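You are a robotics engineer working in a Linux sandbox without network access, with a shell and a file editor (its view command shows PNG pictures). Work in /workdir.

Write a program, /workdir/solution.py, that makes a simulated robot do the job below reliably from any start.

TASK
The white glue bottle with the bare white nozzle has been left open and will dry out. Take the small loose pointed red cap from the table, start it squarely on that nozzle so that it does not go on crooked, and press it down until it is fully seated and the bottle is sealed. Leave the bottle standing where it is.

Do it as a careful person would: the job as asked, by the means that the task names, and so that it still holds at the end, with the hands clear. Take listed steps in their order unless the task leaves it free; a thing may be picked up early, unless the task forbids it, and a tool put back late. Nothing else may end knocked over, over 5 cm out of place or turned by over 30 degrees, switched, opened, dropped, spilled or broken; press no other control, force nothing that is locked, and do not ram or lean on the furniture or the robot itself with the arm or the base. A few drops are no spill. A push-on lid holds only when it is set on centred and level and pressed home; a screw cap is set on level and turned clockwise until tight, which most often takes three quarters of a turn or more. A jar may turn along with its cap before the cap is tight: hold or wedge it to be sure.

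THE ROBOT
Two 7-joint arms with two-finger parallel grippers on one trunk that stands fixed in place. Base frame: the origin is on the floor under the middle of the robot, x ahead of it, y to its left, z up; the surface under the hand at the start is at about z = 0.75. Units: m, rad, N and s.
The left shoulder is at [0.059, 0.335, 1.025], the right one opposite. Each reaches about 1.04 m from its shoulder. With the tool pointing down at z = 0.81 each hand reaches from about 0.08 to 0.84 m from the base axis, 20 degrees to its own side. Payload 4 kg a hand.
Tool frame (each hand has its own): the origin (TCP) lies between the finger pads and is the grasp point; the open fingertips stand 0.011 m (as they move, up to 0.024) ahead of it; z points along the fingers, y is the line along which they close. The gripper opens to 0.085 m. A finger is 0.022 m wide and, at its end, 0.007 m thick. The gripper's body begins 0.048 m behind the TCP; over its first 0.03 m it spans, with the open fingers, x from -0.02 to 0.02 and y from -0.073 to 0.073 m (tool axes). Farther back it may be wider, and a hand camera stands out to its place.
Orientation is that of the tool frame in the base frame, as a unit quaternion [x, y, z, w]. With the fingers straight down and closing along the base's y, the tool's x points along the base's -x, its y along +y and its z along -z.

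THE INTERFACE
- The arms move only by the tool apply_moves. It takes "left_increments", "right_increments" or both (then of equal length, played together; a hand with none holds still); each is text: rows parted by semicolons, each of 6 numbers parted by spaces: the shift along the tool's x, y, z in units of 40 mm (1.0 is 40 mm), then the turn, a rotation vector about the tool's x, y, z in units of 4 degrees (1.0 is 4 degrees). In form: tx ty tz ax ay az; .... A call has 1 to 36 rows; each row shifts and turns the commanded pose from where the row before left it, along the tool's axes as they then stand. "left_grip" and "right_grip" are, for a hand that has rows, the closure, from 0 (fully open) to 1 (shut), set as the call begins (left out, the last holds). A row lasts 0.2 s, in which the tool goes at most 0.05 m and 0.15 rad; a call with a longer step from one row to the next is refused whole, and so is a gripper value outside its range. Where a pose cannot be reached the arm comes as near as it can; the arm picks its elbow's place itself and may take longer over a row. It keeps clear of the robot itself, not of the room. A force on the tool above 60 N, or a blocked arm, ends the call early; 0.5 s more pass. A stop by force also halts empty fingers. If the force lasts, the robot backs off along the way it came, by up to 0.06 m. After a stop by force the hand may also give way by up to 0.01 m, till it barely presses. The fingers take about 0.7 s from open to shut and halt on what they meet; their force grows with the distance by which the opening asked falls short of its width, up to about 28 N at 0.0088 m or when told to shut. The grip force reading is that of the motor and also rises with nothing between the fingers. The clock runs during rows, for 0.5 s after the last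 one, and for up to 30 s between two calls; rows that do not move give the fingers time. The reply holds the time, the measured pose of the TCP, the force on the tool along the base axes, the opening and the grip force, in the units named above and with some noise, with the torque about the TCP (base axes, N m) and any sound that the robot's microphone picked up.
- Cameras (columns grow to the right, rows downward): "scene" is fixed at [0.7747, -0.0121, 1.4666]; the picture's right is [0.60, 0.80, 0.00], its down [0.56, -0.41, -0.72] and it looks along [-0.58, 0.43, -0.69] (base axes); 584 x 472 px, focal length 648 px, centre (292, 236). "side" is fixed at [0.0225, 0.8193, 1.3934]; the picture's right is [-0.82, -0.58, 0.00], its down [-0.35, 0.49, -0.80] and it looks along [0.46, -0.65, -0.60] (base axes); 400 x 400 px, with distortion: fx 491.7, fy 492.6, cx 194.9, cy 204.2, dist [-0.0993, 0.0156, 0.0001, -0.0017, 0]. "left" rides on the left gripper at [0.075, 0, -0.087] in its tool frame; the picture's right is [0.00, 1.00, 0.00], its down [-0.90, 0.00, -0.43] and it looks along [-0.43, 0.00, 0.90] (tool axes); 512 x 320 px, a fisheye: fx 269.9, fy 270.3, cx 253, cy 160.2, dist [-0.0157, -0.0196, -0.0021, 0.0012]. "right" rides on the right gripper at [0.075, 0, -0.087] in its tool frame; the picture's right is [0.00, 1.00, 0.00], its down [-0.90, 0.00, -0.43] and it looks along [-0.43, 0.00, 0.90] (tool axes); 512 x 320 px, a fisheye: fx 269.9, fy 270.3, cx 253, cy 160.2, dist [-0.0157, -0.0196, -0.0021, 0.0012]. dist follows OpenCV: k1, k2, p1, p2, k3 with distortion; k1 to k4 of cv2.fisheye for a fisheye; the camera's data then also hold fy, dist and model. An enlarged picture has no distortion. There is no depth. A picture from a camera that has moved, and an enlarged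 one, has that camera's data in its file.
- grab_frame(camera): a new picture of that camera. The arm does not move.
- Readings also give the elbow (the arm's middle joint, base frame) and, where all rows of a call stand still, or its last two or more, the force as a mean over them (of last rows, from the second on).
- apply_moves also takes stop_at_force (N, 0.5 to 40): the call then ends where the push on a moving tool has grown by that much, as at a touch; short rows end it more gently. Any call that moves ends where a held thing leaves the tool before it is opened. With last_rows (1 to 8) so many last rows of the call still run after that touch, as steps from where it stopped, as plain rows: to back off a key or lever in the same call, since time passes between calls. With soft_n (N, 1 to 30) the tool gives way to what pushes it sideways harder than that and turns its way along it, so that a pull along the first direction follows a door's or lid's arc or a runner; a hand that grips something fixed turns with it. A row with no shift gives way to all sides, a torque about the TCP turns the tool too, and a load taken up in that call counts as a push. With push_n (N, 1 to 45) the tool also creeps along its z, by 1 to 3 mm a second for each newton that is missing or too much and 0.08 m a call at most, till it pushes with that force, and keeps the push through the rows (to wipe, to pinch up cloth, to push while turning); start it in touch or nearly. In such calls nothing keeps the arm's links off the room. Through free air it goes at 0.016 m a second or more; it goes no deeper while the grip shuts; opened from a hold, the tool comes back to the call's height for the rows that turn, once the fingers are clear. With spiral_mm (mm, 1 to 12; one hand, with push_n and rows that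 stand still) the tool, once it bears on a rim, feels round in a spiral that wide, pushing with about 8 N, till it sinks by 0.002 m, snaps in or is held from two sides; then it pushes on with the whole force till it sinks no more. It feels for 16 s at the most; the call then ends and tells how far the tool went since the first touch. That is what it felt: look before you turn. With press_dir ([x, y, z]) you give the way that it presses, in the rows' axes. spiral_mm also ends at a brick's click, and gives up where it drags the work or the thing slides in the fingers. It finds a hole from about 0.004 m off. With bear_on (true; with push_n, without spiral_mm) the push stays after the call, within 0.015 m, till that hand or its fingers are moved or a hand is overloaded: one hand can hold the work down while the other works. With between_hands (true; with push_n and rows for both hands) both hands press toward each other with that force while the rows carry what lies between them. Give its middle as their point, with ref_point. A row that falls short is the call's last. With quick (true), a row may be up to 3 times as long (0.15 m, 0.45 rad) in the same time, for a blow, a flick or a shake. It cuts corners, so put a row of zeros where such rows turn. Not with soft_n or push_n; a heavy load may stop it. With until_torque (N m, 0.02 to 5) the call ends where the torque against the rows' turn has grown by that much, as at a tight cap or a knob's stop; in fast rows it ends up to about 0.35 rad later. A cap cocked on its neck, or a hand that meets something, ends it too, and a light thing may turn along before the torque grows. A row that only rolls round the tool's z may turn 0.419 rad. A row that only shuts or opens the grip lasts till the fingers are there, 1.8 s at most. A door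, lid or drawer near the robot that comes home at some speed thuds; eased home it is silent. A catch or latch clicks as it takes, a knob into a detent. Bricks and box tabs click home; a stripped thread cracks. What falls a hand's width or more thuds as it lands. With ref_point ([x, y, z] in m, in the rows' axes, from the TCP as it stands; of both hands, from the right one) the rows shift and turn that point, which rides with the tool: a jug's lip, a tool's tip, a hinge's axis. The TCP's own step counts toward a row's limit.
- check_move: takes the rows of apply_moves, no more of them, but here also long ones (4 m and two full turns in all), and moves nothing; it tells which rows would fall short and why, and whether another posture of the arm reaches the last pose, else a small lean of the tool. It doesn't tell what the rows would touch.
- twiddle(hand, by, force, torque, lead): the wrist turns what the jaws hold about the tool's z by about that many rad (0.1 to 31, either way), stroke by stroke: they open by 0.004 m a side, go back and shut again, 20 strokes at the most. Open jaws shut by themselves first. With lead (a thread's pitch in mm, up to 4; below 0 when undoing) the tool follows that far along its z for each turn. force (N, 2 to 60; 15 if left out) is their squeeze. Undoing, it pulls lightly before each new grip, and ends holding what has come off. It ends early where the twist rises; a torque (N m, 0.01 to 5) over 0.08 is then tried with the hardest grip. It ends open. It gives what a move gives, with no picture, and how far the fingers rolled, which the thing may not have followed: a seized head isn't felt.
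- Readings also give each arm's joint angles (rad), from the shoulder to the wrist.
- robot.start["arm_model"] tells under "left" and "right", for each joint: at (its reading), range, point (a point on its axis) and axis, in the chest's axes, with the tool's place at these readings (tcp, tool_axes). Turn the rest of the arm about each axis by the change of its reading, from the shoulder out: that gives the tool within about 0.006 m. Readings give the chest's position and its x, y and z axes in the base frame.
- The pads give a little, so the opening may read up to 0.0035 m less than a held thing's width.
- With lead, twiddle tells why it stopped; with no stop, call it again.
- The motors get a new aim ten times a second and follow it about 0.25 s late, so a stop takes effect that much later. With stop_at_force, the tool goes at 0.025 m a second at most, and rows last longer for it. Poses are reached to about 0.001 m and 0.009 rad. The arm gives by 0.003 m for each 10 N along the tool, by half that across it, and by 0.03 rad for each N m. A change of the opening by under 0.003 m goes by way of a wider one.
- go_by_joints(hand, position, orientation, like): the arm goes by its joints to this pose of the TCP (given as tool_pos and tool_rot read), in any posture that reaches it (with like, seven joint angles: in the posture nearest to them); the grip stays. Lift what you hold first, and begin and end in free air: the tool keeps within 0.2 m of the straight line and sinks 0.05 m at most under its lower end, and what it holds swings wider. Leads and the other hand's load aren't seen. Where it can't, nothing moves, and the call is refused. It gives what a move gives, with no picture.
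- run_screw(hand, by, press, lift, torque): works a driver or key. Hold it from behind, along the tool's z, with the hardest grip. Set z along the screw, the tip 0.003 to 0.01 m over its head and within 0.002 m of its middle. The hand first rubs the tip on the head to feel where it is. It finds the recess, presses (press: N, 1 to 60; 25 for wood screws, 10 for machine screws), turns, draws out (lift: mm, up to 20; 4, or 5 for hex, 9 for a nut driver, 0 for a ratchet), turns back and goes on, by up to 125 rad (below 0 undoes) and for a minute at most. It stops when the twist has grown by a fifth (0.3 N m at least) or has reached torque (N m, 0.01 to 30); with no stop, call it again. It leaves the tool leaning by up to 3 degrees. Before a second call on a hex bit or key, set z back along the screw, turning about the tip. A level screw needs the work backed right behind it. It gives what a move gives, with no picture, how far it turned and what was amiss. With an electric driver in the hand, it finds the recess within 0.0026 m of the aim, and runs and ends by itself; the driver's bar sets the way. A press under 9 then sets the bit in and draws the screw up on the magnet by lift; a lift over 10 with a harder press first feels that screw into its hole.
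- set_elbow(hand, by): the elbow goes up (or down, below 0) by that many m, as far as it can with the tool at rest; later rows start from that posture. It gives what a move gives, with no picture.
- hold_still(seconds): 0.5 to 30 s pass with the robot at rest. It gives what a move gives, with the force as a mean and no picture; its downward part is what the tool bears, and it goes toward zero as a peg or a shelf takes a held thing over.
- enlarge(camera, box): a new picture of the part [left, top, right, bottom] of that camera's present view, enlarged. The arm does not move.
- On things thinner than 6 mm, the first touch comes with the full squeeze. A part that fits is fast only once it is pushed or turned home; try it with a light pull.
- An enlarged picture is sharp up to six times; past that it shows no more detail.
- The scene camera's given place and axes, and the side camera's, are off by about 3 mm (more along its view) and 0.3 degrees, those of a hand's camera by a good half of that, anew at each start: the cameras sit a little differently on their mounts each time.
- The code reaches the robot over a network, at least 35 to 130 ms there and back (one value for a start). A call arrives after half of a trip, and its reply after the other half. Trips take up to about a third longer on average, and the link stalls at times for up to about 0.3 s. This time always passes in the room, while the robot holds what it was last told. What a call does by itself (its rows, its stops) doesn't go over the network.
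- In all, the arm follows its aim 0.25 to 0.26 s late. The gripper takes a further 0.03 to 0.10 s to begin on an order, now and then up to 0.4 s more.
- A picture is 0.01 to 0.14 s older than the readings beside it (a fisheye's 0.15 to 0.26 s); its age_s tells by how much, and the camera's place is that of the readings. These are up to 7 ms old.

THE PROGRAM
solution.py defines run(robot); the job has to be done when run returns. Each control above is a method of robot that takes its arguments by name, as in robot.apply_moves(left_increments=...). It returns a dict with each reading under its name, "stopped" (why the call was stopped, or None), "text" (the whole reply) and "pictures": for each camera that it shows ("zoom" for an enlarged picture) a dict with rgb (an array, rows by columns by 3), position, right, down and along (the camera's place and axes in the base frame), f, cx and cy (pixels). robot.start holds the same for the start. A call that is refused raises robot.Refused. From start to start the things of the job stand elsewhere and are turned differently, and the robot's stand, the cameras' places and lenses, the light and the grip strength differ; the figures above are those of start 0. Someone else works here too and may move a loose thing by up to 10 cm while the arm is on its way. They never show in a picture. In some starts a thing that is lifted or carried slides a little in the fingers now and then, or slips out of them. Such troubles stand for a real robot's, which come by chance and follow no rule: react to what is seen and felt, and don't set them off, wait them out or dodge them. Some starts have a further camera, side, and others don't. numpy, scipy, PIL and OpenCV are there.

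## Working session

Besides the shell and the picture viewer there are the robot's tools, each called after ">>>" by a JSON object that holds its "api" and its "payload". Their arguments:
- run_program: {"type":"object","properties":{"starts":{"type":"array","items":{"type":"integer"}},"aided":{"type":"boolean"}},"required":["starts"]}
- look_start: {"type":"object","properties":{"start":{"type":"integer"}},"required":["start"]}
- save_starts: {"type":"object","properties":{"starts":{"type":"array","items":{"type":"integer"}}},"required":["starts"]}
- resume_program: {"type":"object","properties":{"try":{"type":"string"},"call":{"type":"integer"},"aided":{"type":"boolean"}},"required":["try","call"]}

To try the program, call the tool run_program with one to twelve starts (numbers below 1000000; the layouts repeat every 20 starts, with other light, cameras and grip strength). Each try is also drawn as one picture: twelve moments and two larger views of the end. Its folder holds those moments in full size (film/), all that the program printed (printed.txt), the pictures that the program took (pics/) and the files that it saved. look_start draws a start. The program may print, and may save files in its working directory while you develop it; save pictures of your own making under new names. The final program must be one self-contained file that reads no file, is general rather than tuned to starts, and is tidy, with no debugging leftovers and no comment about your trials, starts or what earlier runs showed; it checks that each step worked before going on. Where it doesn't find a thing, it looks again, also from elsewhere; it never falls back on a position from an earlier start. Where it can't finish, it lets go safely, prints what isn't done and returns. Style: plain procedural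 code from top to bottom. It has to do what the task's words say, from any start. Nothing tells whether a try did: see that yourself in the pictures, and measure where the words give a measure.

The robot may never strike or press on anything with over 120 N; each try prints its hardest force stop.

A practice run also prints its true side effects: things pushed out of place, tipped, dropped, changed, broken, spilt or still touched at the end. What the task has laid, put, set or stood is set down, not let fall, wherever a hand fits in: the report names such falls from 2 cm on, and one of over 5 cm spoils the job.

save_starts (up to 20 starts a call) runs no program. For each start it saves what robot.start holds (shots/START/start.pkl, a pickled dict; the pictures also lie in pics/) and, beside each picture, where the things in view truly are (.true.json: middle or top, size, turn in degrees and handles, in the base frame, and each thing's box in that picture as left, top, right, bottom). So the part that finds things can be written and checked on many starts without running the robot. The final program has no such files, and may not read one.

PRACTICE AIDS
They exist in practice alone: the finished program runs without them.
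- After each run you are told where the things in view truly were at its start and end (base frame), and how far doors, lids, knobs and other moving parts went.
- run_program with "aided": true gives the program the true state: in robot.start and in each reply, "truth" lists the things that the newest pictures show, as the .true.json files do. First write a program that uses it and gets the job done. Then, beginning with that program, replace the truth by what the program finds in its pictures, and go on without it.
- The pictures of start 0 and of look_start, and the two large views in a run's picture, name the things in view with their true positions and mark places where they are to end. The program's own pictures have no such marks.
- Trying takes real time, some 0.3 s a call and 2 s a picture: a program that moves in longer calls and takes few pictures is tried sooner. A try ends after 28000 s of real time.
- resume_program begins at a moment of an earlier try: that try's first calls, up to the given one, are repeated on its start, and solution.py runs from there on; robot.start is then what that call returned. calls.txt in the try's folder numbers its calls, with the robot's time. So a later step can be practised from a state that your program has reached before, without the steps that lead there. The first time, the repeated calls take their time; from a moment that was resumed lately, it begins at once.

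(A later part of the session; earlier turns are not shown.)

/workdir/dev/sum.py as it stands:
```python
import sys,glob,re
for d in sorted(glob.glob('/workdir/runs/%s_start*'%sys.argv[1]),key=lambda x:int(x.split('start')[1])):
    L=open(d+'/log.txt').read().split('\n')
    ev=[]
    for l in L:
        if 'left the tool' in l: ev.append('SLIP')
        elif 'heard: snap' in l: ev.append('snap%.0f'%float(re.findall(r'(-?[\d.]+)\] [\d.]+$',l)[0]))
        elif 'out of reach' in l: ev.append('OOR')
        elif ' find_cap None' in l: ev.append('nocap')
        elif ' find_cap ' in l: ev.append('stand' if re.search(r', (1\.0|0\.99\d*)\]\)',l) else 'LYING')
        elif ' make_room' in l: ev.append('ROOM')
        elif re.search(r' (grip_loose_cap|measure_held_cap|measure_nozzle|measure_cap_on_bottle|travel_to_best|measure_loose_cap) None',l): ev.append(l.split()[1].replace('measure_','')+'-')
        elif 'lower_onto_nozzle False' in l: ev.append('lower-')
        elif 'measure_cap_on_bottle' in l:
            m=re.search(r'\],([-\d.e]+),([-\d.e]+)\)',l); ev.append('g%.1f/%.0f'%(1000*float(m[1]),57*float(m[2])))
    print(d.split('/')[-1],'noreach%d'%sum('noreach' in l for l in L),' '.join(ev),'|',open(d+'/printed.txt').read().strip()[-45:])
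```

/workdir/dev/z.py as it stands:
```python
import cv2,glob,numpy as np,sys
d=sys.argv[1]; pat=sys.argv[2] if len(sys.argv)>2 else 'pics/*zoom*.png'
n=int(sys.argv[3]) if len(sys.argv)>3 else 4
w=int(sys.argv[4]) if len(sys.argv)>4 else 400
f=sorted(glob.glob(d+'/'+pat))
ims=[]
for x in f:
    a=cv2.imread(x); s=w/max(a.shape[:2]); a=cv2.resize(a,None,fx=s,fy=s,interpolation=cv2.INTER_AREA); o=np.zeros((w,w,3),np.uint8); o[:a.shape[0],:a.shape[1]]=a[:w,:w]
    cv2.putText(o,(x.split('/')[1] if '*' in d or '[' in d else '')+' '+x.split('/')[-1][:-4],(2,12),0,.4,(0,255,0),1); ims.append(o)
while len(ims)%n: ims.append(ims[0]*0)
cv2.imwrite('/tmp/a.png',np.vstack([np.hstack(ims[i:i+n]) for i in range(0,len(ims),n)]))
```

```bash
cd /workdir && python3 dev/sum.py 016; grep -v "^     match\|resting_fits" runs/016_start26/log.txt | cut -c1-230 | head -70
```

```text
016_start20 noreach1 stand LYING travel_to_best- ROOM LYING g1.9/2 snap10 g0.4/1 | The cap is seated and the bottle is sealed.
016_start21 noreach0 stand SLIP stand g1.5/1 snap10 g-0.9/3 | The cap is seated and the bottle is sealed.
016_start23 noreach2 stand stand SLIP held_cap- held_cap- LYING g2.4/2 snap11 g0.7/1 | The cap is seated and the bottle is sealed.
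016_start24 noreach1 stand LYING lower- lower- lower- LYING g1.4/2 snap12 g0.6/2 | The cap is seated and the bottle is sealed.
016_start26 noreach8 stand LYING travel_to_best- SLIP grip_loose_cap- ROOM LYING travel_to_best- ROOM LYING travel_to_best- ROOM LYING travel_to_best- ROOM LYING travel_to_best- ROOM LYING travel_to_best- ROOM LYING travel_to_best- ROOM LYING travel_to_best- ROOM nocap nocap | p was not found, so the bottle is still open.
016_start28 noreach2 stand LYING travel_to_best- ROOM LYING travel_to_best- ROOM LYING SLIP LYING SLIP held_cap- held_cap- LYING g1.8/1 snap11 g0.5/1 | The cap is seated and the bottle is sealed.
016_start29 noreach0 stand LYING g2.4/1 snap8 g1.0/0 | The cap is seated and the bottle is sealed.
016_start31 noreach0 stand LYING g1.8/1 snap12 g0.6/1 | The cap is seated and the bottle is sealed.
0.0 find_cap ([0.7403, 0.0436, 0.7499],[-0.0023, -0.0001, 1.0])   T 
27.4 travel_to_best (0.437,left,[0.7341, 0.0458, 0.7763],R[0.32, -0.12, -0.94],-0.349,0.349)  [0.7333, 0.0461, 0.916][0.2, -0.6, -0.4] T [0.735, 0.042, 0.763] t0
29.6 measure_loose_cap ([0.7353, 0.0406, 0.7471],[-0.0018, 0.0023, 1.0])   T [0.735, 0.042, 0.763] t0
37.7 measure_loose_cap ([0.736, 0.0406, 0.7481],[-0.0002, 0.0048, 1.0])   T [0.735, 0.042, 0.763] t0
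43.8 measure_loose_cap ([0.7359, 0.0407, 0.7487],[-0.0021, 0.0048, 1.0])   T [0.735, 0.042, 0.763] t0
   ! 49.6 ['stopped in row 8 (left hand): the force on the tool changed by as much as was asked; the c'] [0.7296, 0.0433, 0.7754] [0.7, 0.4, 0.3] 0.0365
53.8 grip_loose_cap ([0.0037, -0.0002, 0.0291],[-0.3328, 0.0026, -0.943])  [0.7301, 0.0431, 0.7774][-0.1, 0.0, -0.6] T [0.735, 0.041, 0.764] t4
55.1 measure_held_cap ([0.0032, -0.001, 0.0282],[-0.321, -0.0717, -0.9444]) #9 sh 67 73 56 52 73 77 42 c [0.7351, 0.0407, 0.775] t4.1 w 0.0147 T [0.735, 0.042, 0.777] t4
INJECT [0.6396, -0.1265, 0.9276]  T [0.649, -0.168, 0.756] t97 [0.621, -0.103, 0.814] t0
67.8 let_go None  [0.6389, -0.1263, 0.9501][1.1, -0.3, 0.5] T [0.649, -0.168, 0.756] t97
67.8 find_cap ([0.6363, -0.1657, 0.7573],[0.9535, 0.2771, -0.1186])   T [0.649, -0.168, 0.756] t97
67.8 travel_to_best None  [0.6389, -0.1263, 0.9501][1.1, -0.3, 0.5] T [0.649, -0.168, 0.756] t97
     noreach right ([0.6437, -0.1697, 0.7763],R[0.06, 0.34, -0.94]) 10 (row 6: joint 6, 7 at its end (1 is at the shoulder); short by 0.044 m and 0.157
91.0 travel_to_best (6.19,right,[0.6437, -0.1697, 0.7763],R[0.06, 0.34, -0.94],1.4,0.349)  [0.6438, -0.1684, 0.9155][0.0, 0.1, 0.2] T [0.649, -0.168, 0.756] t97
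93.0 measure_loose_cap ([0.6365, -0.1716, 0.7541],[0.9582, 0.2604, -0.1185])   T [0.649, -0.168, 0.756] t97
100.7 measure_loose_cap ([0.6364, -0.171, 0.7555],[0.9582, 0.2598, -0.12])   T [0.649, -0.168, 0.756] t97
103.3 measure_loose_cap ([0.636, -0.175, 0.7587],[0.9579, 0.2585, -0.1252])   T [0.649, -0.168, 0.756] t97
   ! 106.9 ['stopped in row 8 (right hand): the force on the tool changed by as much as was asked; the '] [0.6427, -0.1796, 0.7753] [-0.2, 0.2, 1.5] 0.036
   ! 110.7 ['stopped in row 2 (right hand): the held thing left the tool; the commanded pose is now the'] [0.6429, -0.1795, 0.7763] [0.5, -0.4, 0.4] 0.0
110.7 grip_loose_cap None  [0.6429, -0.1795, 0.7763][0.5, -0.4, 0.4] T [0.698, -0.074, 0.756] t97
110.7 make_room None  [0.6429, -0.1795, 0.7763][0.5, -0.4, 0.4] T [0.698, -0.074, 0.756] t97
115.4 let_go None  [0.6425, -0.1783, 0.9403][0.6, -0.1, 0.0] T [0.698, -0.074, 0.756] t97
115.4 find_cap ([0.691, -0.0591, 0.7541],[0.3335, -0.935, -0.1211])   T [0.698, -0.074, 0.756] t97
115.4 travel_to_best None  [0.6425, -0.1783, 0.9403][0.6, -0.1, 0.0] T [0.698, -0.074, 0.756] t97
     noreach left ([0.6923, -0.0578, 0.7763],R[0.09, -0.49, -0.87]) 10 (row 6: joint 7 at its end (1 is at the shoulder); short by 0.047 m and 0.122 ra
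136.1 travel_to_best (7.54,left,[0.6923, -0.0578, 0.7763],R[0.09, -0.49, -0.87],-1.4,0.524)  [0.693, -0.0577, 0.9156][0.7, 0.3, -0.6] T [0.698, -0.074, 0.756] t97
137.7 measure_loose_cap ([0.6928, -0.0654, 0.7541],[0.3252, -0.9377, -0.1221])   T [0.698, -0.074, 0.756] t97
144.7 measure_loose_cap ([0.6925, -0.0644, 0.7562],[0.3253, -0.938, -0.1195])   T [0.698, -0.074, 0.756] t97
150.8 measure_loose_cap ([0.6925, -0.064, 0.7565],[0.3198, -0.9399, -0.1197])   T [0.698, -0.074, 0.756] t97
   ! 155.4 ['stopped in row 8 (left hand): the force on the tool changed by as much as was asked; the c'] [0.6948, -0.0624, 0.7754] [-0.2, -0.9, 1.1] 0.0365
159.7 grip_loose_cap ([0.0088, -0.0025, 0.0182],[-0.7874, 0.1699, 0.5926])  [0.6948, -0.0622, 0.7766][1.0, 0.0, 0.6] T [0.697, -0.074, 0.759] t97
166.5 make_room None  [0.7265, 0.0121, 0.7816][0.3, 0.0, 0.7] T [0.737, 0.007, 0.764] t97
   ! 168.2 ['stopped in row 6 (left hand): the force on the tool changed by as much as was asked; the c'] [0.7265, 0.0121, 0.7764] [-0.1, -0.2, 0.7] 0.0159
174.0 let_go None  [0.7254, 0.0118, 0.9403][-0.4, -1.0, 0.0] T [0.737, 0.008, 0.756] t97
174.0 find_cap ([0.7246, 0.0185, 0.7557],[0.8915, -0.436, -0.1233])   T [0.737, 0.008, 0.756] t97
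174.0 travel_to_best None  [0.7254, 0.0118, 0.9403][-0.4, -1.0, 0.0] T [0.737, 0.008, 0.756] t97
178.5 travel_to_best (2.49,left,[0.7269, 0.0179, 0.7763],R[0.3, -0.17, -0.94],-0.524,0.349)  [0.7274, 0.0179, 0.9159][-0.7, -0.5, 0.1] T [0.737, 0.008, 0.756] t97
180.0 measure_loose_cap ([0.7264, 0.0112, 0.7538],[0.8917, -0.4358, -0.1226])   T [0.737, 0.008, 0.756] t97
188.2 measure_loose_cap ([0.7261, 0.0115, 0.7556],[0.8903, -0.4392, -0.1202])   T [0.737, 0.008, 0.756] t97
191.9 measure_loose_cap ([0.7259, 0.0117, 0.7562],[0.8899, -0.4407, -0.1176])   T [0.737, 0.008, 0.756] t97
   ! 194.4 ['stopped in row 9 (left hand): the force on the tool changed by as much as was asked; the c'] [0.7277, 0.0114, 0.7753] [0.5, 0.0, 0.3] 0.0357
198.7 grip_loose_cap ([0.0098, -0.0004, 0.0191],[-0.8898, 0.0653, 0.4516])  [0.7284, 0.0107, 0.7775][0.2, -0.2, -0.1] T [0.736, 0.007, 0.756] t97
     noreach left ([0.7403, 0.0436, 0.7815],R[0.32, 0.13, -0.94]) 6 (row 6: joint 7 at its end (1 is at the shoulder); short by 0.001 m and 0.332 ra
203.8 make_room None  [0.7414, 0.0434, 0.78][-0.1, 0.0, -0.3] T [0.744, 0.035, 0.759] t97
   ! 205.1 ['stopped in row 4 (left hand): the force on the tool changed by as much as was asked; the c'] [0.7415, 0.0435, 0.7775] [0.1, -0.3, -0.1] 0.0156
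210.7 let_go None  [0.7403, 0.0428, 0.9395][0.3, 0.3, 0.3] T [0.744, 0.035, 0.756] t97
210.7 find_cap ([0.7473, 0.0488, 0.756],[0.1922, -0.9737, -0.1223])   T [0.744, 0.035, 0.756] t97
210.7 travel_to_best None  [0.7403, 0.0428, 0.9395][0.3, 0.3, 0.3] T [0.744, 0.035, 0.756] t97
217.6 travel_to_best (2.55,left,[0.7429, 0.0423, 0.7763],R[0.32, -0.12, -0.94],-0.349,0.349)  [0.7434, 0.0427, 0.917][0.7, 0.1, 0.2] T [0.744, 0.035, 0.756] t97
219.1 measure_loose_cap ([0.7422, 0.0448, 0.7528],[0.201, -0.972, -0.1218])   T [0.744, 0.035, 0.756] t97
225.1 measure_loose_cap ([0.7422, 0.0449, 0.7553],[0.2048, -0.9709, -0.124])   T [0.744, 0.035, 0.756] t97
227.7 measure_loose_cap ([0.7417, 0.0452, 0.7559],[0.2026, -0.9709, -0.1274])   T [0.744, 0.035, 0.756] t97
   ! 231.1 ['stopped in row 7 (left hand): the force on the tool changed by as much as was asked; the c'] [0.737, 0.0379, 0.7754] [0.6, 0.4, 0.5] 0.0362
235.1 grip_loose_cap ([0.0073, 0.0096, 0.0244],[-0.4426, -0.8449, 0.3005])  [0.737, 0.0367, 0.7813][-2.4, 0.1, 6.2] T [0.749, 0.031, 0.756] t98
     noreach left ([0.7403, 0.0436, 0.7853],R[0.29, 0.18, -0.94]) 6 (row 5: joint 7 at its end (1 is at the shoulder); short by 0.0 m and 0.07 rad; 
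   ! 237.5 ['stopped in row 8 (left hand): the force on the tool changed by as much as was asked; the c'] [0.7407, 0.0464, 0.7811] [0.2, 0.4, 0.0] 0.0156
238.6 make_room None  [0.741, 0.0466, 0.7811][0.0, 0.6, -0.5] T [0.751, 0.039, 0.756] t97
   ! 239.7 ['stopped in row 3 (left hand): the force on the tool changed by as much as was asked; the c'] [0.7411, 0.0466, 0.7811] [-0.1, 0.3, 1.2] 0.0156
245.3 let_go None  [0.7411, 0.0449, 0.9402][0.4, -0.6, -0.1] T [0.751, 0.039, 0.756] t97
245.3 find_cap ([0.7484, 0.0488, 0.7553],[0.7741, -0.6217, -0.1194])   T [0.751, 0.039, 0.756] t97
245.3 travel_to_best None  [0.7411, 0.0449, 0.9402][0.4, -0.6, -0.1] T [0.751, 0.039, 0.756] t97
250.6 travel_to_best (2.64,left,[0.7492, 0.0454, 0.7763],R[0.32, -0.12, -0.94],-0.349,0.349)  [0.7487, 0.0466, 0.9167][-0.2, 0.4, -0.6] T [0.751, 0.039, 0.756] t97
252.2 measure_loose_cap ([0.742, 0.0442, 0.7534],[0.7842, -0.6087, -0.1203])   T [0.751, 0.039, 0.756] t97
261.6 measure_loose_cap ([0.742, 0.0445, 0.7555],[0.7813, -0.6126, -0.1195])   T [0.751, 0.039, 0.756] t97
264.2 measure_loose_cap ([0.7417, 0.0446, 0.756],[0.7825, -0.611, -0.1197])   T [0.751, 0.039, 0.756] t97
   ! 272.8 ['stopped in row 8 (left hand): the force on the tool changed by as much as was asked; the c'] [0.7415, 0.0414, 0.7752] [-1.1, 0.8, 0.8] 0.0361
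277.0 grip_loose_cap ([0.0091, 0.0023, 0.0188],[-0.8404, -0.3257, 0.4332])  [0.743, 0.0418, 0.7768][0.6, 0.6, 0.2] T [0.753, 0.038, 0.759] t101
     noreach left ([0.7403, 0.0436, 0.7808],R[0.29, 0.18, -0.94]) 6 (row 5: joint 7 at its end (1 is at the shoulder); short by 0.0 m and 0.07 rad; 
280.7 make_room None  [0.739, 0.0439, 0.7805][0.8, 0.0, -1.1] T [0.741, 0.034, 0.766] t100
   ! 282.3 ['stopped in row 5 (left hand): the force on the tool changed by as much as was asked; the c'] [0.7392, 0.0436, 0.7765] [0.2, 0.3, 0.7] 0.0156
```

View /workdir/runs/016_start26/film.png

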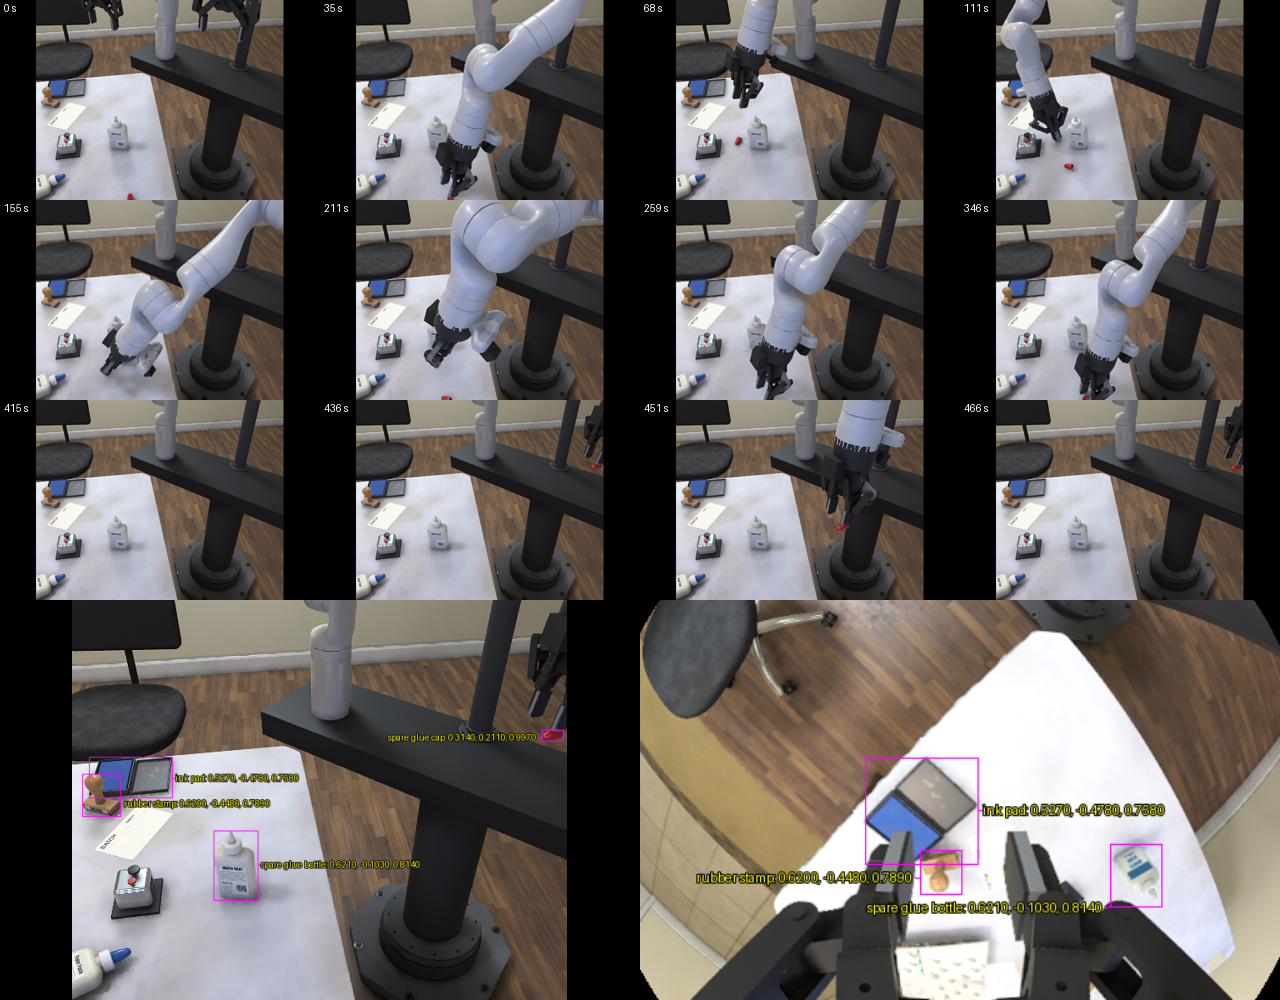

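```bash
cd /workdir && grep -v "^     match\|resting_fits" runs/016_start24/log.txt | cut -c1-260 | sed -n 8,60p; python3 - <<'E'
import pickle
s=pickle.load(open('/workdir/shots/0/start.pkl','rb'))
print(s['arm_model']['left'])
E
```

```text
46.4 measure_held_cap ([0.0023, -0.0003, 0.0291],[-0.3401, -0.0357, -0.9397]) #8 sh 75 52 69 57 53 69 41 c [0.7348, 0.04, 0.7735] t2.2 w 0.0140 T [0.734, 0.041, 0.775] t3
INJECT [0.55, -0.2019, 0.9281]  T [0.623, -0.13, 0.756] t97 [0.545, -0.221, 0.814] t0
60.4 let_go None  [0.5507, -0.2016, 0.9493][-0.8, -0.2, 0.7] T [0.623, -0.13, 0.756] t97
60.4 find_cap ([0.618, -0.1392, 0.7567],[0.7209, 0.6825, -0.1207])   T [0.623, -0.13, 0.756] t97
     noreach right ([0.6245, -0.133, 0.774],R[0.0, 0.0, -1.0]) 10 (row 4: joint 6, 7 at its end (1 is at the shoulder); short by 0.041 m and 0.227
81.6 travel_to_best (7.58,right,[0.6245, -0.133, 0.774],R[0.0, 0.0, -1.0],-2.38,0)  [0.6248, -0.133, 0.9131][0.0, -0.1, 0.1] T [0.623, -0.13, 0.756] t97
83.6 measure_loose_cap ([0.6119, -0.1395, 0.751],[0.7145, 0.6886, -0.1236])   T [0.623, -0.13, 0.756] t97
90.3 measure_loose_cap ([0.6125, -0.1392, 0.7529],[0.713, 0.6901, -0.1239])   T [0.623, -0.13, 0.756] t97
96.6 measure_loose_cap ([0.6126, -0.139, 0.7534],[0.7135, 0.6895, -0.1245])   T [0.623, -0.13, 0.756] t97
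   ! 99.0 ['stopped in row 8 (right hand): the force on the tool changed by as much as was asked; the '] [0.6188, -0.1332, 0.7729] [0.3, -1.2, -0.2] 0.0361
103.3 grip_loose_cap ([-0.0087, -0.0001, 0.0208],[0.9928, 0.0065, 0.1194])  [0.619, -0.1329, 0.7742][-0.3, -0.1, 0.1] T [0.623, -0.13, 0.759] t98
104.7 measure_held_cap ([-0.008, -0.0009, 0.0179],[0.9919, 0.0334, 0.1224]) #16 sh 83 74 81 72 76 78 73 c [0.6224, -0.1292, 0.7675] t97.3 w 0.0165 T [0.624, -0.129, 0.771] t98
112.1 travel_to_best (2.57,right,[0.5377, -0.2372, 0.8644],R[0.61, 0.79, 0.12])  [0.5363, -0.2376, 0.9092][-0.4, -0.2, -0.3] T [0.54, -0.232, 0.913] t7
112.1 measure_held_cap ([-0.0139, -0.0008, 0.0141],[0.9895, -0.1036, 0.1004]) #17 sh 29 39 35 26 40 30 18 67 43 39 49 58 58 22 42 51 68 41 47 60 58 55 c [0.5442, -0.2241, 0.9096] t7.6 w 0.0156 T [0.54, -0.232, 0.913] t7
112.1 measure_nozzle [0.5456, -0.2184, 0.7486] #18 sh 84  T [0.545, -0.221, 0.814] t0
117.1 measure_held_cap ([-0.0132, -0.0011, 0.0137],[0.9889, -0.1234, 0.0829]) #19 sh 30 39 30 26 40 27 14 69 41 40 64 58 57 22 51 52 38 60 14 25 57 21 c [0.5452, -0.2192, 0.9015] t1.5 w 0.0150 T [0.542, -0.227, 0.904] t6
117.1 measure_nozzle [0.5457, -0.2182, 0.7489] #20 sh 84  T [0.545, -0.221, 0.814] t0
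   ! 121.3 ['stopped in row 8 (right hand): the force on the tool changed by as much as was asked; the '] [0.5377, -0.2311, 0.8881] [0.3, -0.3, 1.8] 0.015
122.3 measure_held_cap ([-0.0136, -0.0007, 0.014],[0.9884, -0.1253, 0.0862]) #21 sh 26 40 30 24 38 30 18 49 40 35 64 52 53 26 45 45 69 47 61 29 54 33 c [0.5453, -0.2179, 0.8886] t1.4 w 0.0150 T [0.541, -0.225, 0.892] t5
122.3 lower_onto_nozzle False  [0.5377, -0.2311, 0.8881][-1.3, -1.4, 1.5] T [0.541, -0.225, 0.892] t5
125.5 measure_held_cap ([-0.0133, -0.0008, 0.0141],[0.988, -0.1236, 0.0929]) #22 sh 31 38 20 27 40 32 27 73 39 38 64 55 54 27 49 48 55 59 57 36 54 15 c [0.5449, -0.218, 0.9407] t1.5 w 0.0150 T [0.541, -0.226, 0.944] t5
129.0 travel_to_best (2.51,right,[0.5412, -0.2347, 0.8703],R[0.62, 0.78, 0.09])  [0.5413, -0.2342, 0.9152][-0.5, 0.6, -0.7] T [0.545, -0.228, 0.919] t6
129.0 measure_held_cap ([-0.0137, -0.0008, 0.0142],[0.988, -0.1225, 0.094]) #24 sh 31 45 25 27 42 29 18 72 39 38 64 55 55 28 50 50 71 59 18 26 55 18 c [0.549, -0.2207, 0.9156] t0.4 w 0.0150 T [0.545, -0.228, 0.919] t6
129.0 measure_nozzle [0.5459, -0.2178, 0.7482] #25 sh 76  T [0.545, -0.221, 0.814] t0
132.7 measure_held_cap ([-0.0134, -0.0011, 0.0142],[0.9881, -0.1235, 0.0913]) #26 sh 24 41 19 23 43 28 15 70 44 41 59 58 57 22 50 46 40 62 18 23 58 19 c [0.5457, -0.2177, 0.9009] t0.2 w 0.0150 T [0.542, -0.226, 0.904] t6
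132.7 measure_nozzle [0.5454, -0.2183, 0.7492] #27 sh 79  T [0.545, -0.221, 0.814] t0
   ! 136.5 ['stopped in row 7 (right hand): the force on the tool changed by as much as was asked; the '] [0.5383, -0.2317, 0.888] [0.9, 0.2, 1.3] 0.015
137.6 measure_held_cap ([-0.0134, -0.0008, 0.0141],[0.9879, -0.1231, 0.0943]) #28 sh 23 43 24 23 42 28 16 71 36 33 60 54 54 24 49 49 49 58 25 23 52 18 c [0.546, -0.2181, 0.8886] t0.3 w 0.0150 T [0.542, -0.226, 0.892] t6
137.6 lower_onto_nozzle False  [0.5383, -0.2316, 0.888][0.7, -0.2, 1.4] T [0.542, -0.226, 0.892] t6
140.9 measure_held_cap ([-0.0136, -0.0007, 0.0142],[0.9878, -0.1243, 0.0934]) #29 sh 25 43 21 26 39 23 27 71 42 41 51 55 53 25 51 50 69 58 58 31 55 15 c [0.5461, -0.2189, 0.9406] t0.1 w 0.0150 T [0.542, -0.227, 0.944] t6
144.2 travel_to_best (2.52,right,[0.5408, -0.235, 0.8707],R[0.62, 0.78, 0.09])  [0.5406, -0.2351, 0.9158][-0.1, -0.6, 0.8] T [0.544, -0.229, 0.919] t6
144.2 measure_held_cap ([-0.0139, -0.0009, 0.0142],[0.9879, -0.1244, 0.0922]) #31 sh 27 37 21 25 41 28 20 69 38 40 58 55 58 25 50 53 68 58 20 22 55 16 c [0.5482, -0.2214, 0.916] t0.1 w 0.0150 T [0.544, -0.229, 0.919] t6
144.2 measure_nozzle [0.5454, -0.2183, 0.7486] #32 sh 78  T [0.545, -0.221, 0.814] t0
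151.7 measure_held_cap ([-0.0136, -0.0008, 0.014],[0.9877, -0.125, 0.0938]) #33 sh 28 40 21 24 41 25 19 70 41 41 60 54 56 26 50 50 64 59 16 22 55 18 c [0.5453, -0.2183, 0.9019] t0.1 w 0.0150 T [0.541, -0.226, 0.905] t6
151.7 measure_nozzle [0.5455, -0.2186, 0.749] #34 sh 82  T [0.545, -0.221, 0.814] t0
   ! 155.8 ['stopped in row 7 (right hand): the force on the tool changed by as much as was asked; the '] [0.5384, -0.2316, 0.888] [-0.9, -0.3, 1.4] 0.015
156.9 measure_held_cap ([-0.0136, -0.0007, 0.0143],[0.9871, -0.1358, 0.0844]) #35 sh 24 41 33 25 44 30 17 65 36 38 59 51 53 26 48 48 51 46 28 23 53 19 c [0.546, -0.218, 0.8884] t0.7 w 0.0150 T [0.542, -0.226, 0.892] t6
156.9 lower_onto_nozzle False  [0.5384, -0.2316, 0.888][0.6, -1.0, -0.3] T [0.542, -0.226, 0.892] t6
160.2 measure_held_cap ([-0.0137, -0.0006, 0.0143],[0.9877, -0.1246, 0.0942]) #36 sh 25 41 21 25 41 30 27 71 40 43 63 57 54 24 49 51 56 41 60 27 57 13 c [0.5455, -0.2183, 0.94] t0.2 w 0.0150 T [0.541, -0.226, 0.943] t6
   ! 171.8 ['stopped in row 13 (right hand): the force on the tool changed by as much as was asked; the'] [0.6187, -0.1328, 0.7742] [-0.1, -0.2, 0.2] 0.0148
177.6 let_go None  [0.6195, -0.132, 0.9401][0.1, -0.1, 0.1] T [0.614, -0.137, 0.756] t97
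177.6 find_cap ([0.6097, -0.1459, 0.7568],[0.7137, 0.6901, -0.1203])   T [0.614, -0.137, 0.756] t97
181.4 travel_to_best (7.66,right,[0.6161, -0.1397, 0.774],R[0.0, 0.0, -1.0],-2.37,0)  [0.6164, -0.1395, 0.9143][-0.8, 0.5, 0.2] T [0.614, -0.137, 0.756] t97
183.0 measure_loose_cap ([0.6036, -0.1462, 0.7511],[0.7058, 0.6975, -0.1238])   T [0.614, -0.137, 0.756] t97
191.1 measure_loose_cap ([0.604, -0.1458, 0.753],[0.7044, 0.6989, -0.1242])   T [0.614, -0.137, 0.756] t97
193.8 measure_loose_cap ([0.6043, -0.1458, 0.7532],[0.7045, 0.6986, -0.1246])   T [0.614, -0.137, 0.756] t97
   ! 196.2 ['stopped in row 8 (right hand): the force on the tool changed by as much as was asked; the '] [0.6106, -0.1397, 0.7729] [0.0, -1.2, 0.1] 0.0363
200.5 grip_loose_cap ([-0.0085, -0.0005, 0.022],[0.9923, -0.0018, 0.1239])  [0.6107, -0.1401, 0.7752][-0.6, 0.3, 0.0] T [0.614, -0.137, 0.756] t98
202.0 measure_held_cap ([-0.0083, -0.0004, 0.0211],[0.9922, -0.0125, 0.1237]) #45 sh 82 74 77 77 72 82 75 c [0.6132, -0.1366, 0.7641] t97.2 w 0.0149 T [0.614, -0.137, 0.768] t98
209.3 travel_to_best (2.64,right,[0.5366, -0.2401, 0.8642],R[0.57, 0.82, 0.12])  [0.5373, -0.2394, 0.9103][0.3, -0.3, 0.2] T [0.548, -0.225, 0.918] t2
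209.3 measure_held_cap ([-0.0079, -0.001, 0.0194],[0.9936, 0.01, 0.1129]) #46 sh 81 72 81 78 62 82 79 c [0.5482, -0.2225, 0.9172] t1.4 w 0.0149 T [0.548, -0.225, 0.918] t2
209.3 measure_nozzle [0.5456, -0.2184, 0.7488] #47 sh 87  T [0.545, -0.221, 0.814] t0
212.0 measure_held_cap ([-0.0082, -0.0012, 0.0193],[0.9935, 0.0112, 0.1135]) #48 sh 83 73 81 80 62 81 78 c [0.5452, -0.2188, 0.901] t1.6 w 0.0149 T [0.545, -0.221, 0.902] t2
{'at': [-0.20508, 0.28397, 0.48939, 1.62001, -0.13823, 1.27235, -2.42339], 'range': [[-3.05433, 3.05433], [-2.19911, 2.19911], [-3.05433, 3.05433], [0.03491, 2.53073], [-3.05433, 3.05433], [-2.04204, 2.04204], [-3.05433, 3.05433]], 'point': [[0.06, 0.33, -0.1284], [0.0589, 0.3353, 0.0], [0.1153, 0.3535, 0.2019], [0.177, 0.3606, 0.4031], [0.3309, 0.4868, 0.3409], [0.4072, 0.5533, 0.3097], [0.4073, 0.5532, 0.1423]], 'axis': [[0.0, 0.0, -1.0], [-0.2037, 0.979, 0.0], [0.2744, 0.0571, 0.9599], [-0.6216, 0.7722, 0.1317], [0.7194, 0.6292, -0.2942], [-0.6584, 0.7527, 0.0001], [-0.0001, 0.0, -1.0]], 'slides': [False, False, False, False, False, False, False], 'tcp': [0.4073, 0.5532, 0.0002], 'tool_axes': [[-1.0, -0.0004, 0.0001], [-0.0004, 1.0, 0.0], [-0.0001, 0.0, -1.0]]}
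```

```bash
cd /workdir && python3 dev/z.py runs/016_start24 'fit0[14][679].jpg' 3 420
```

```text
(no output)
```

View /tmp/a.png

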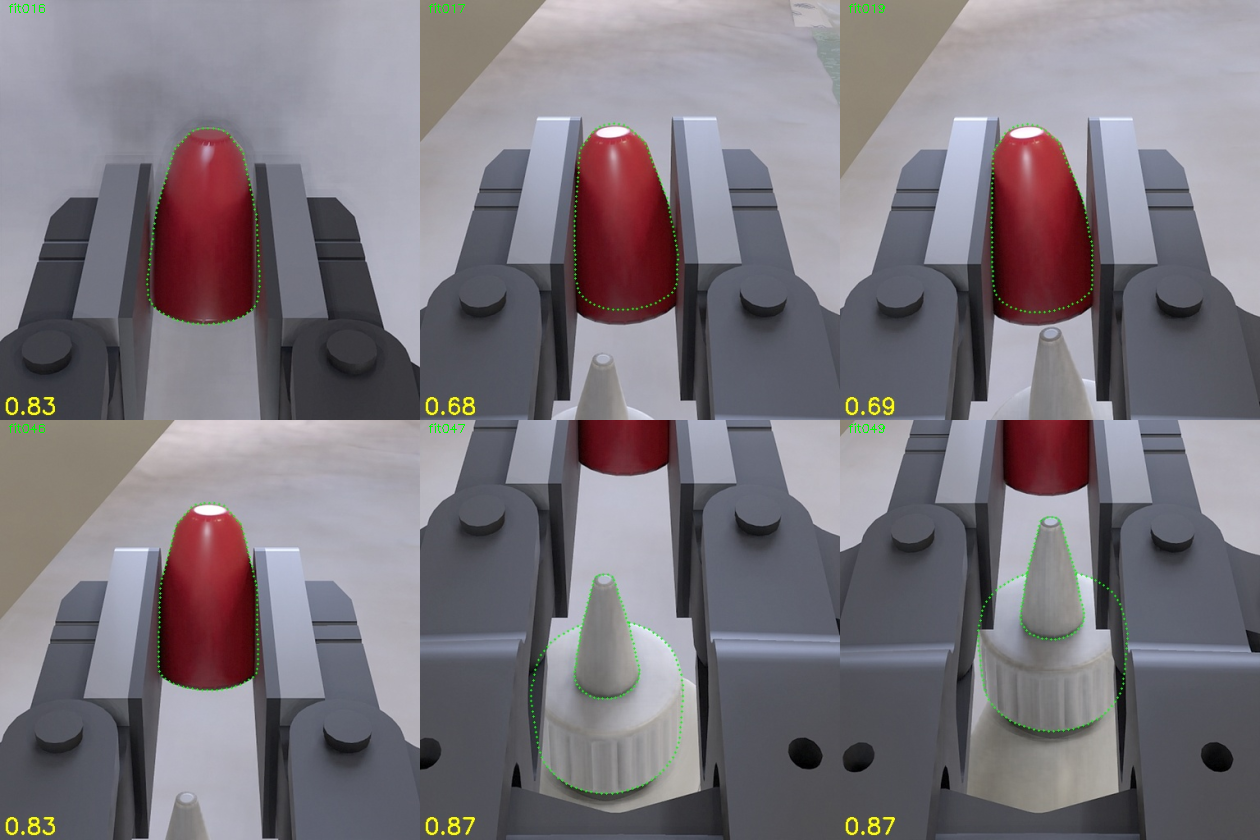

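```bash
cd /workdir && ls runs | head -100 | tr '\n' ' '; ls runs/016_start24 runs/016_start24/pics | head -40; head -c 700 runs/016_start24/pics/$(ls runs/016_start24/pics | grep json | sed -n 20p); echo; head -30 runs/016_start24/calls.txt | cut -c1-200
```

```text
002_start0 003_start0 004_start0 005_start0 008_start4 008_start5 009_start5 010_start4 010_start5 011_start0 011_start1 011_start2 011_start3 011_start6 011_start7 011_start8 011_start9 012_start2 012_start5 012_start7 013_start0 013_start7 014_start10 014_start11 014_start12 014_start13 014_start5 014_start7 015_start14 015_start15 015_start16 015_start17 015_start18 015_start19 016_start20 016_start21 016_start23 016_start24 016_start26 016_start28 016_start29 016_start31 runs/016_start24:
calls.txt
film
film.png
fit001.jpg
fit002.jpg
fit003.jpg
fit004.jpg
fit005.jpg
fit006.jpg
fit007.jpg
fit008.jpg
fit009.jpg
fit010.jpg
fit011.jpg
fit012.jpg
fit013.jpg
fit014.jpg
fit015.jpg
fit016.jpg
fit017.jpg
fit018.jpg
fit019.jpg
fit020.jpg
fit021.jpg
fit022.jpg
fit023.jpg
fit024.jpg
fit025.jpg
fit026.jpg
fit027.jpg
fit028.jpg
fit029.jpg
fit030.jpg
fit031.jpg
fit032.jpg
fit033.jpg
fit034.jpg
fit035.jpg
fit036.jpg
{"position": [0.6327, 0.0777, 0.8451], "right": [0.3413, 0.94, 0.0024], "down": [0.6586, -0.241, 0.7129], "along": [0.6706, -0.2418, -0.7013], "f": 1041.8, "cx": 253.7, "cy": 71.9, "age_s": 0.208}
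1 0.1 s grab_frame
2 0.2 s grab_frame
3 0.3 s grab_frame
4 0.4 s grab_frame
5 15.5 s enlarge
6 15.8 s grab_frame
7 15.9 s grab_frame
8 16.0 s grab_frame
9 16.1 s grab_frame
10 16.3 s enlarge
11 16.9 s enlarge
12 18.0 s check_move
13 20.6 s apply_moves
14 20.7 s check_move
15 25.5 s apply_moves
16 27.5 s apply_moves
17 27.6 s enlarge
18 27.9 s enlarge
19 33.0 s apply_moves
20 34.2 s apply_moves
21 34.5 s enlarge
22 37.0 s apply_moves
23 38.2 s apply_moves
24 38.3 s enlarge
25 40.6 s apply_moves
26 41.8 s hold_still
27 43.0 s apply_moves
28 45.0 s apply_moves
29 46.4 s apply_moves
30 46.5 s enlarge
```

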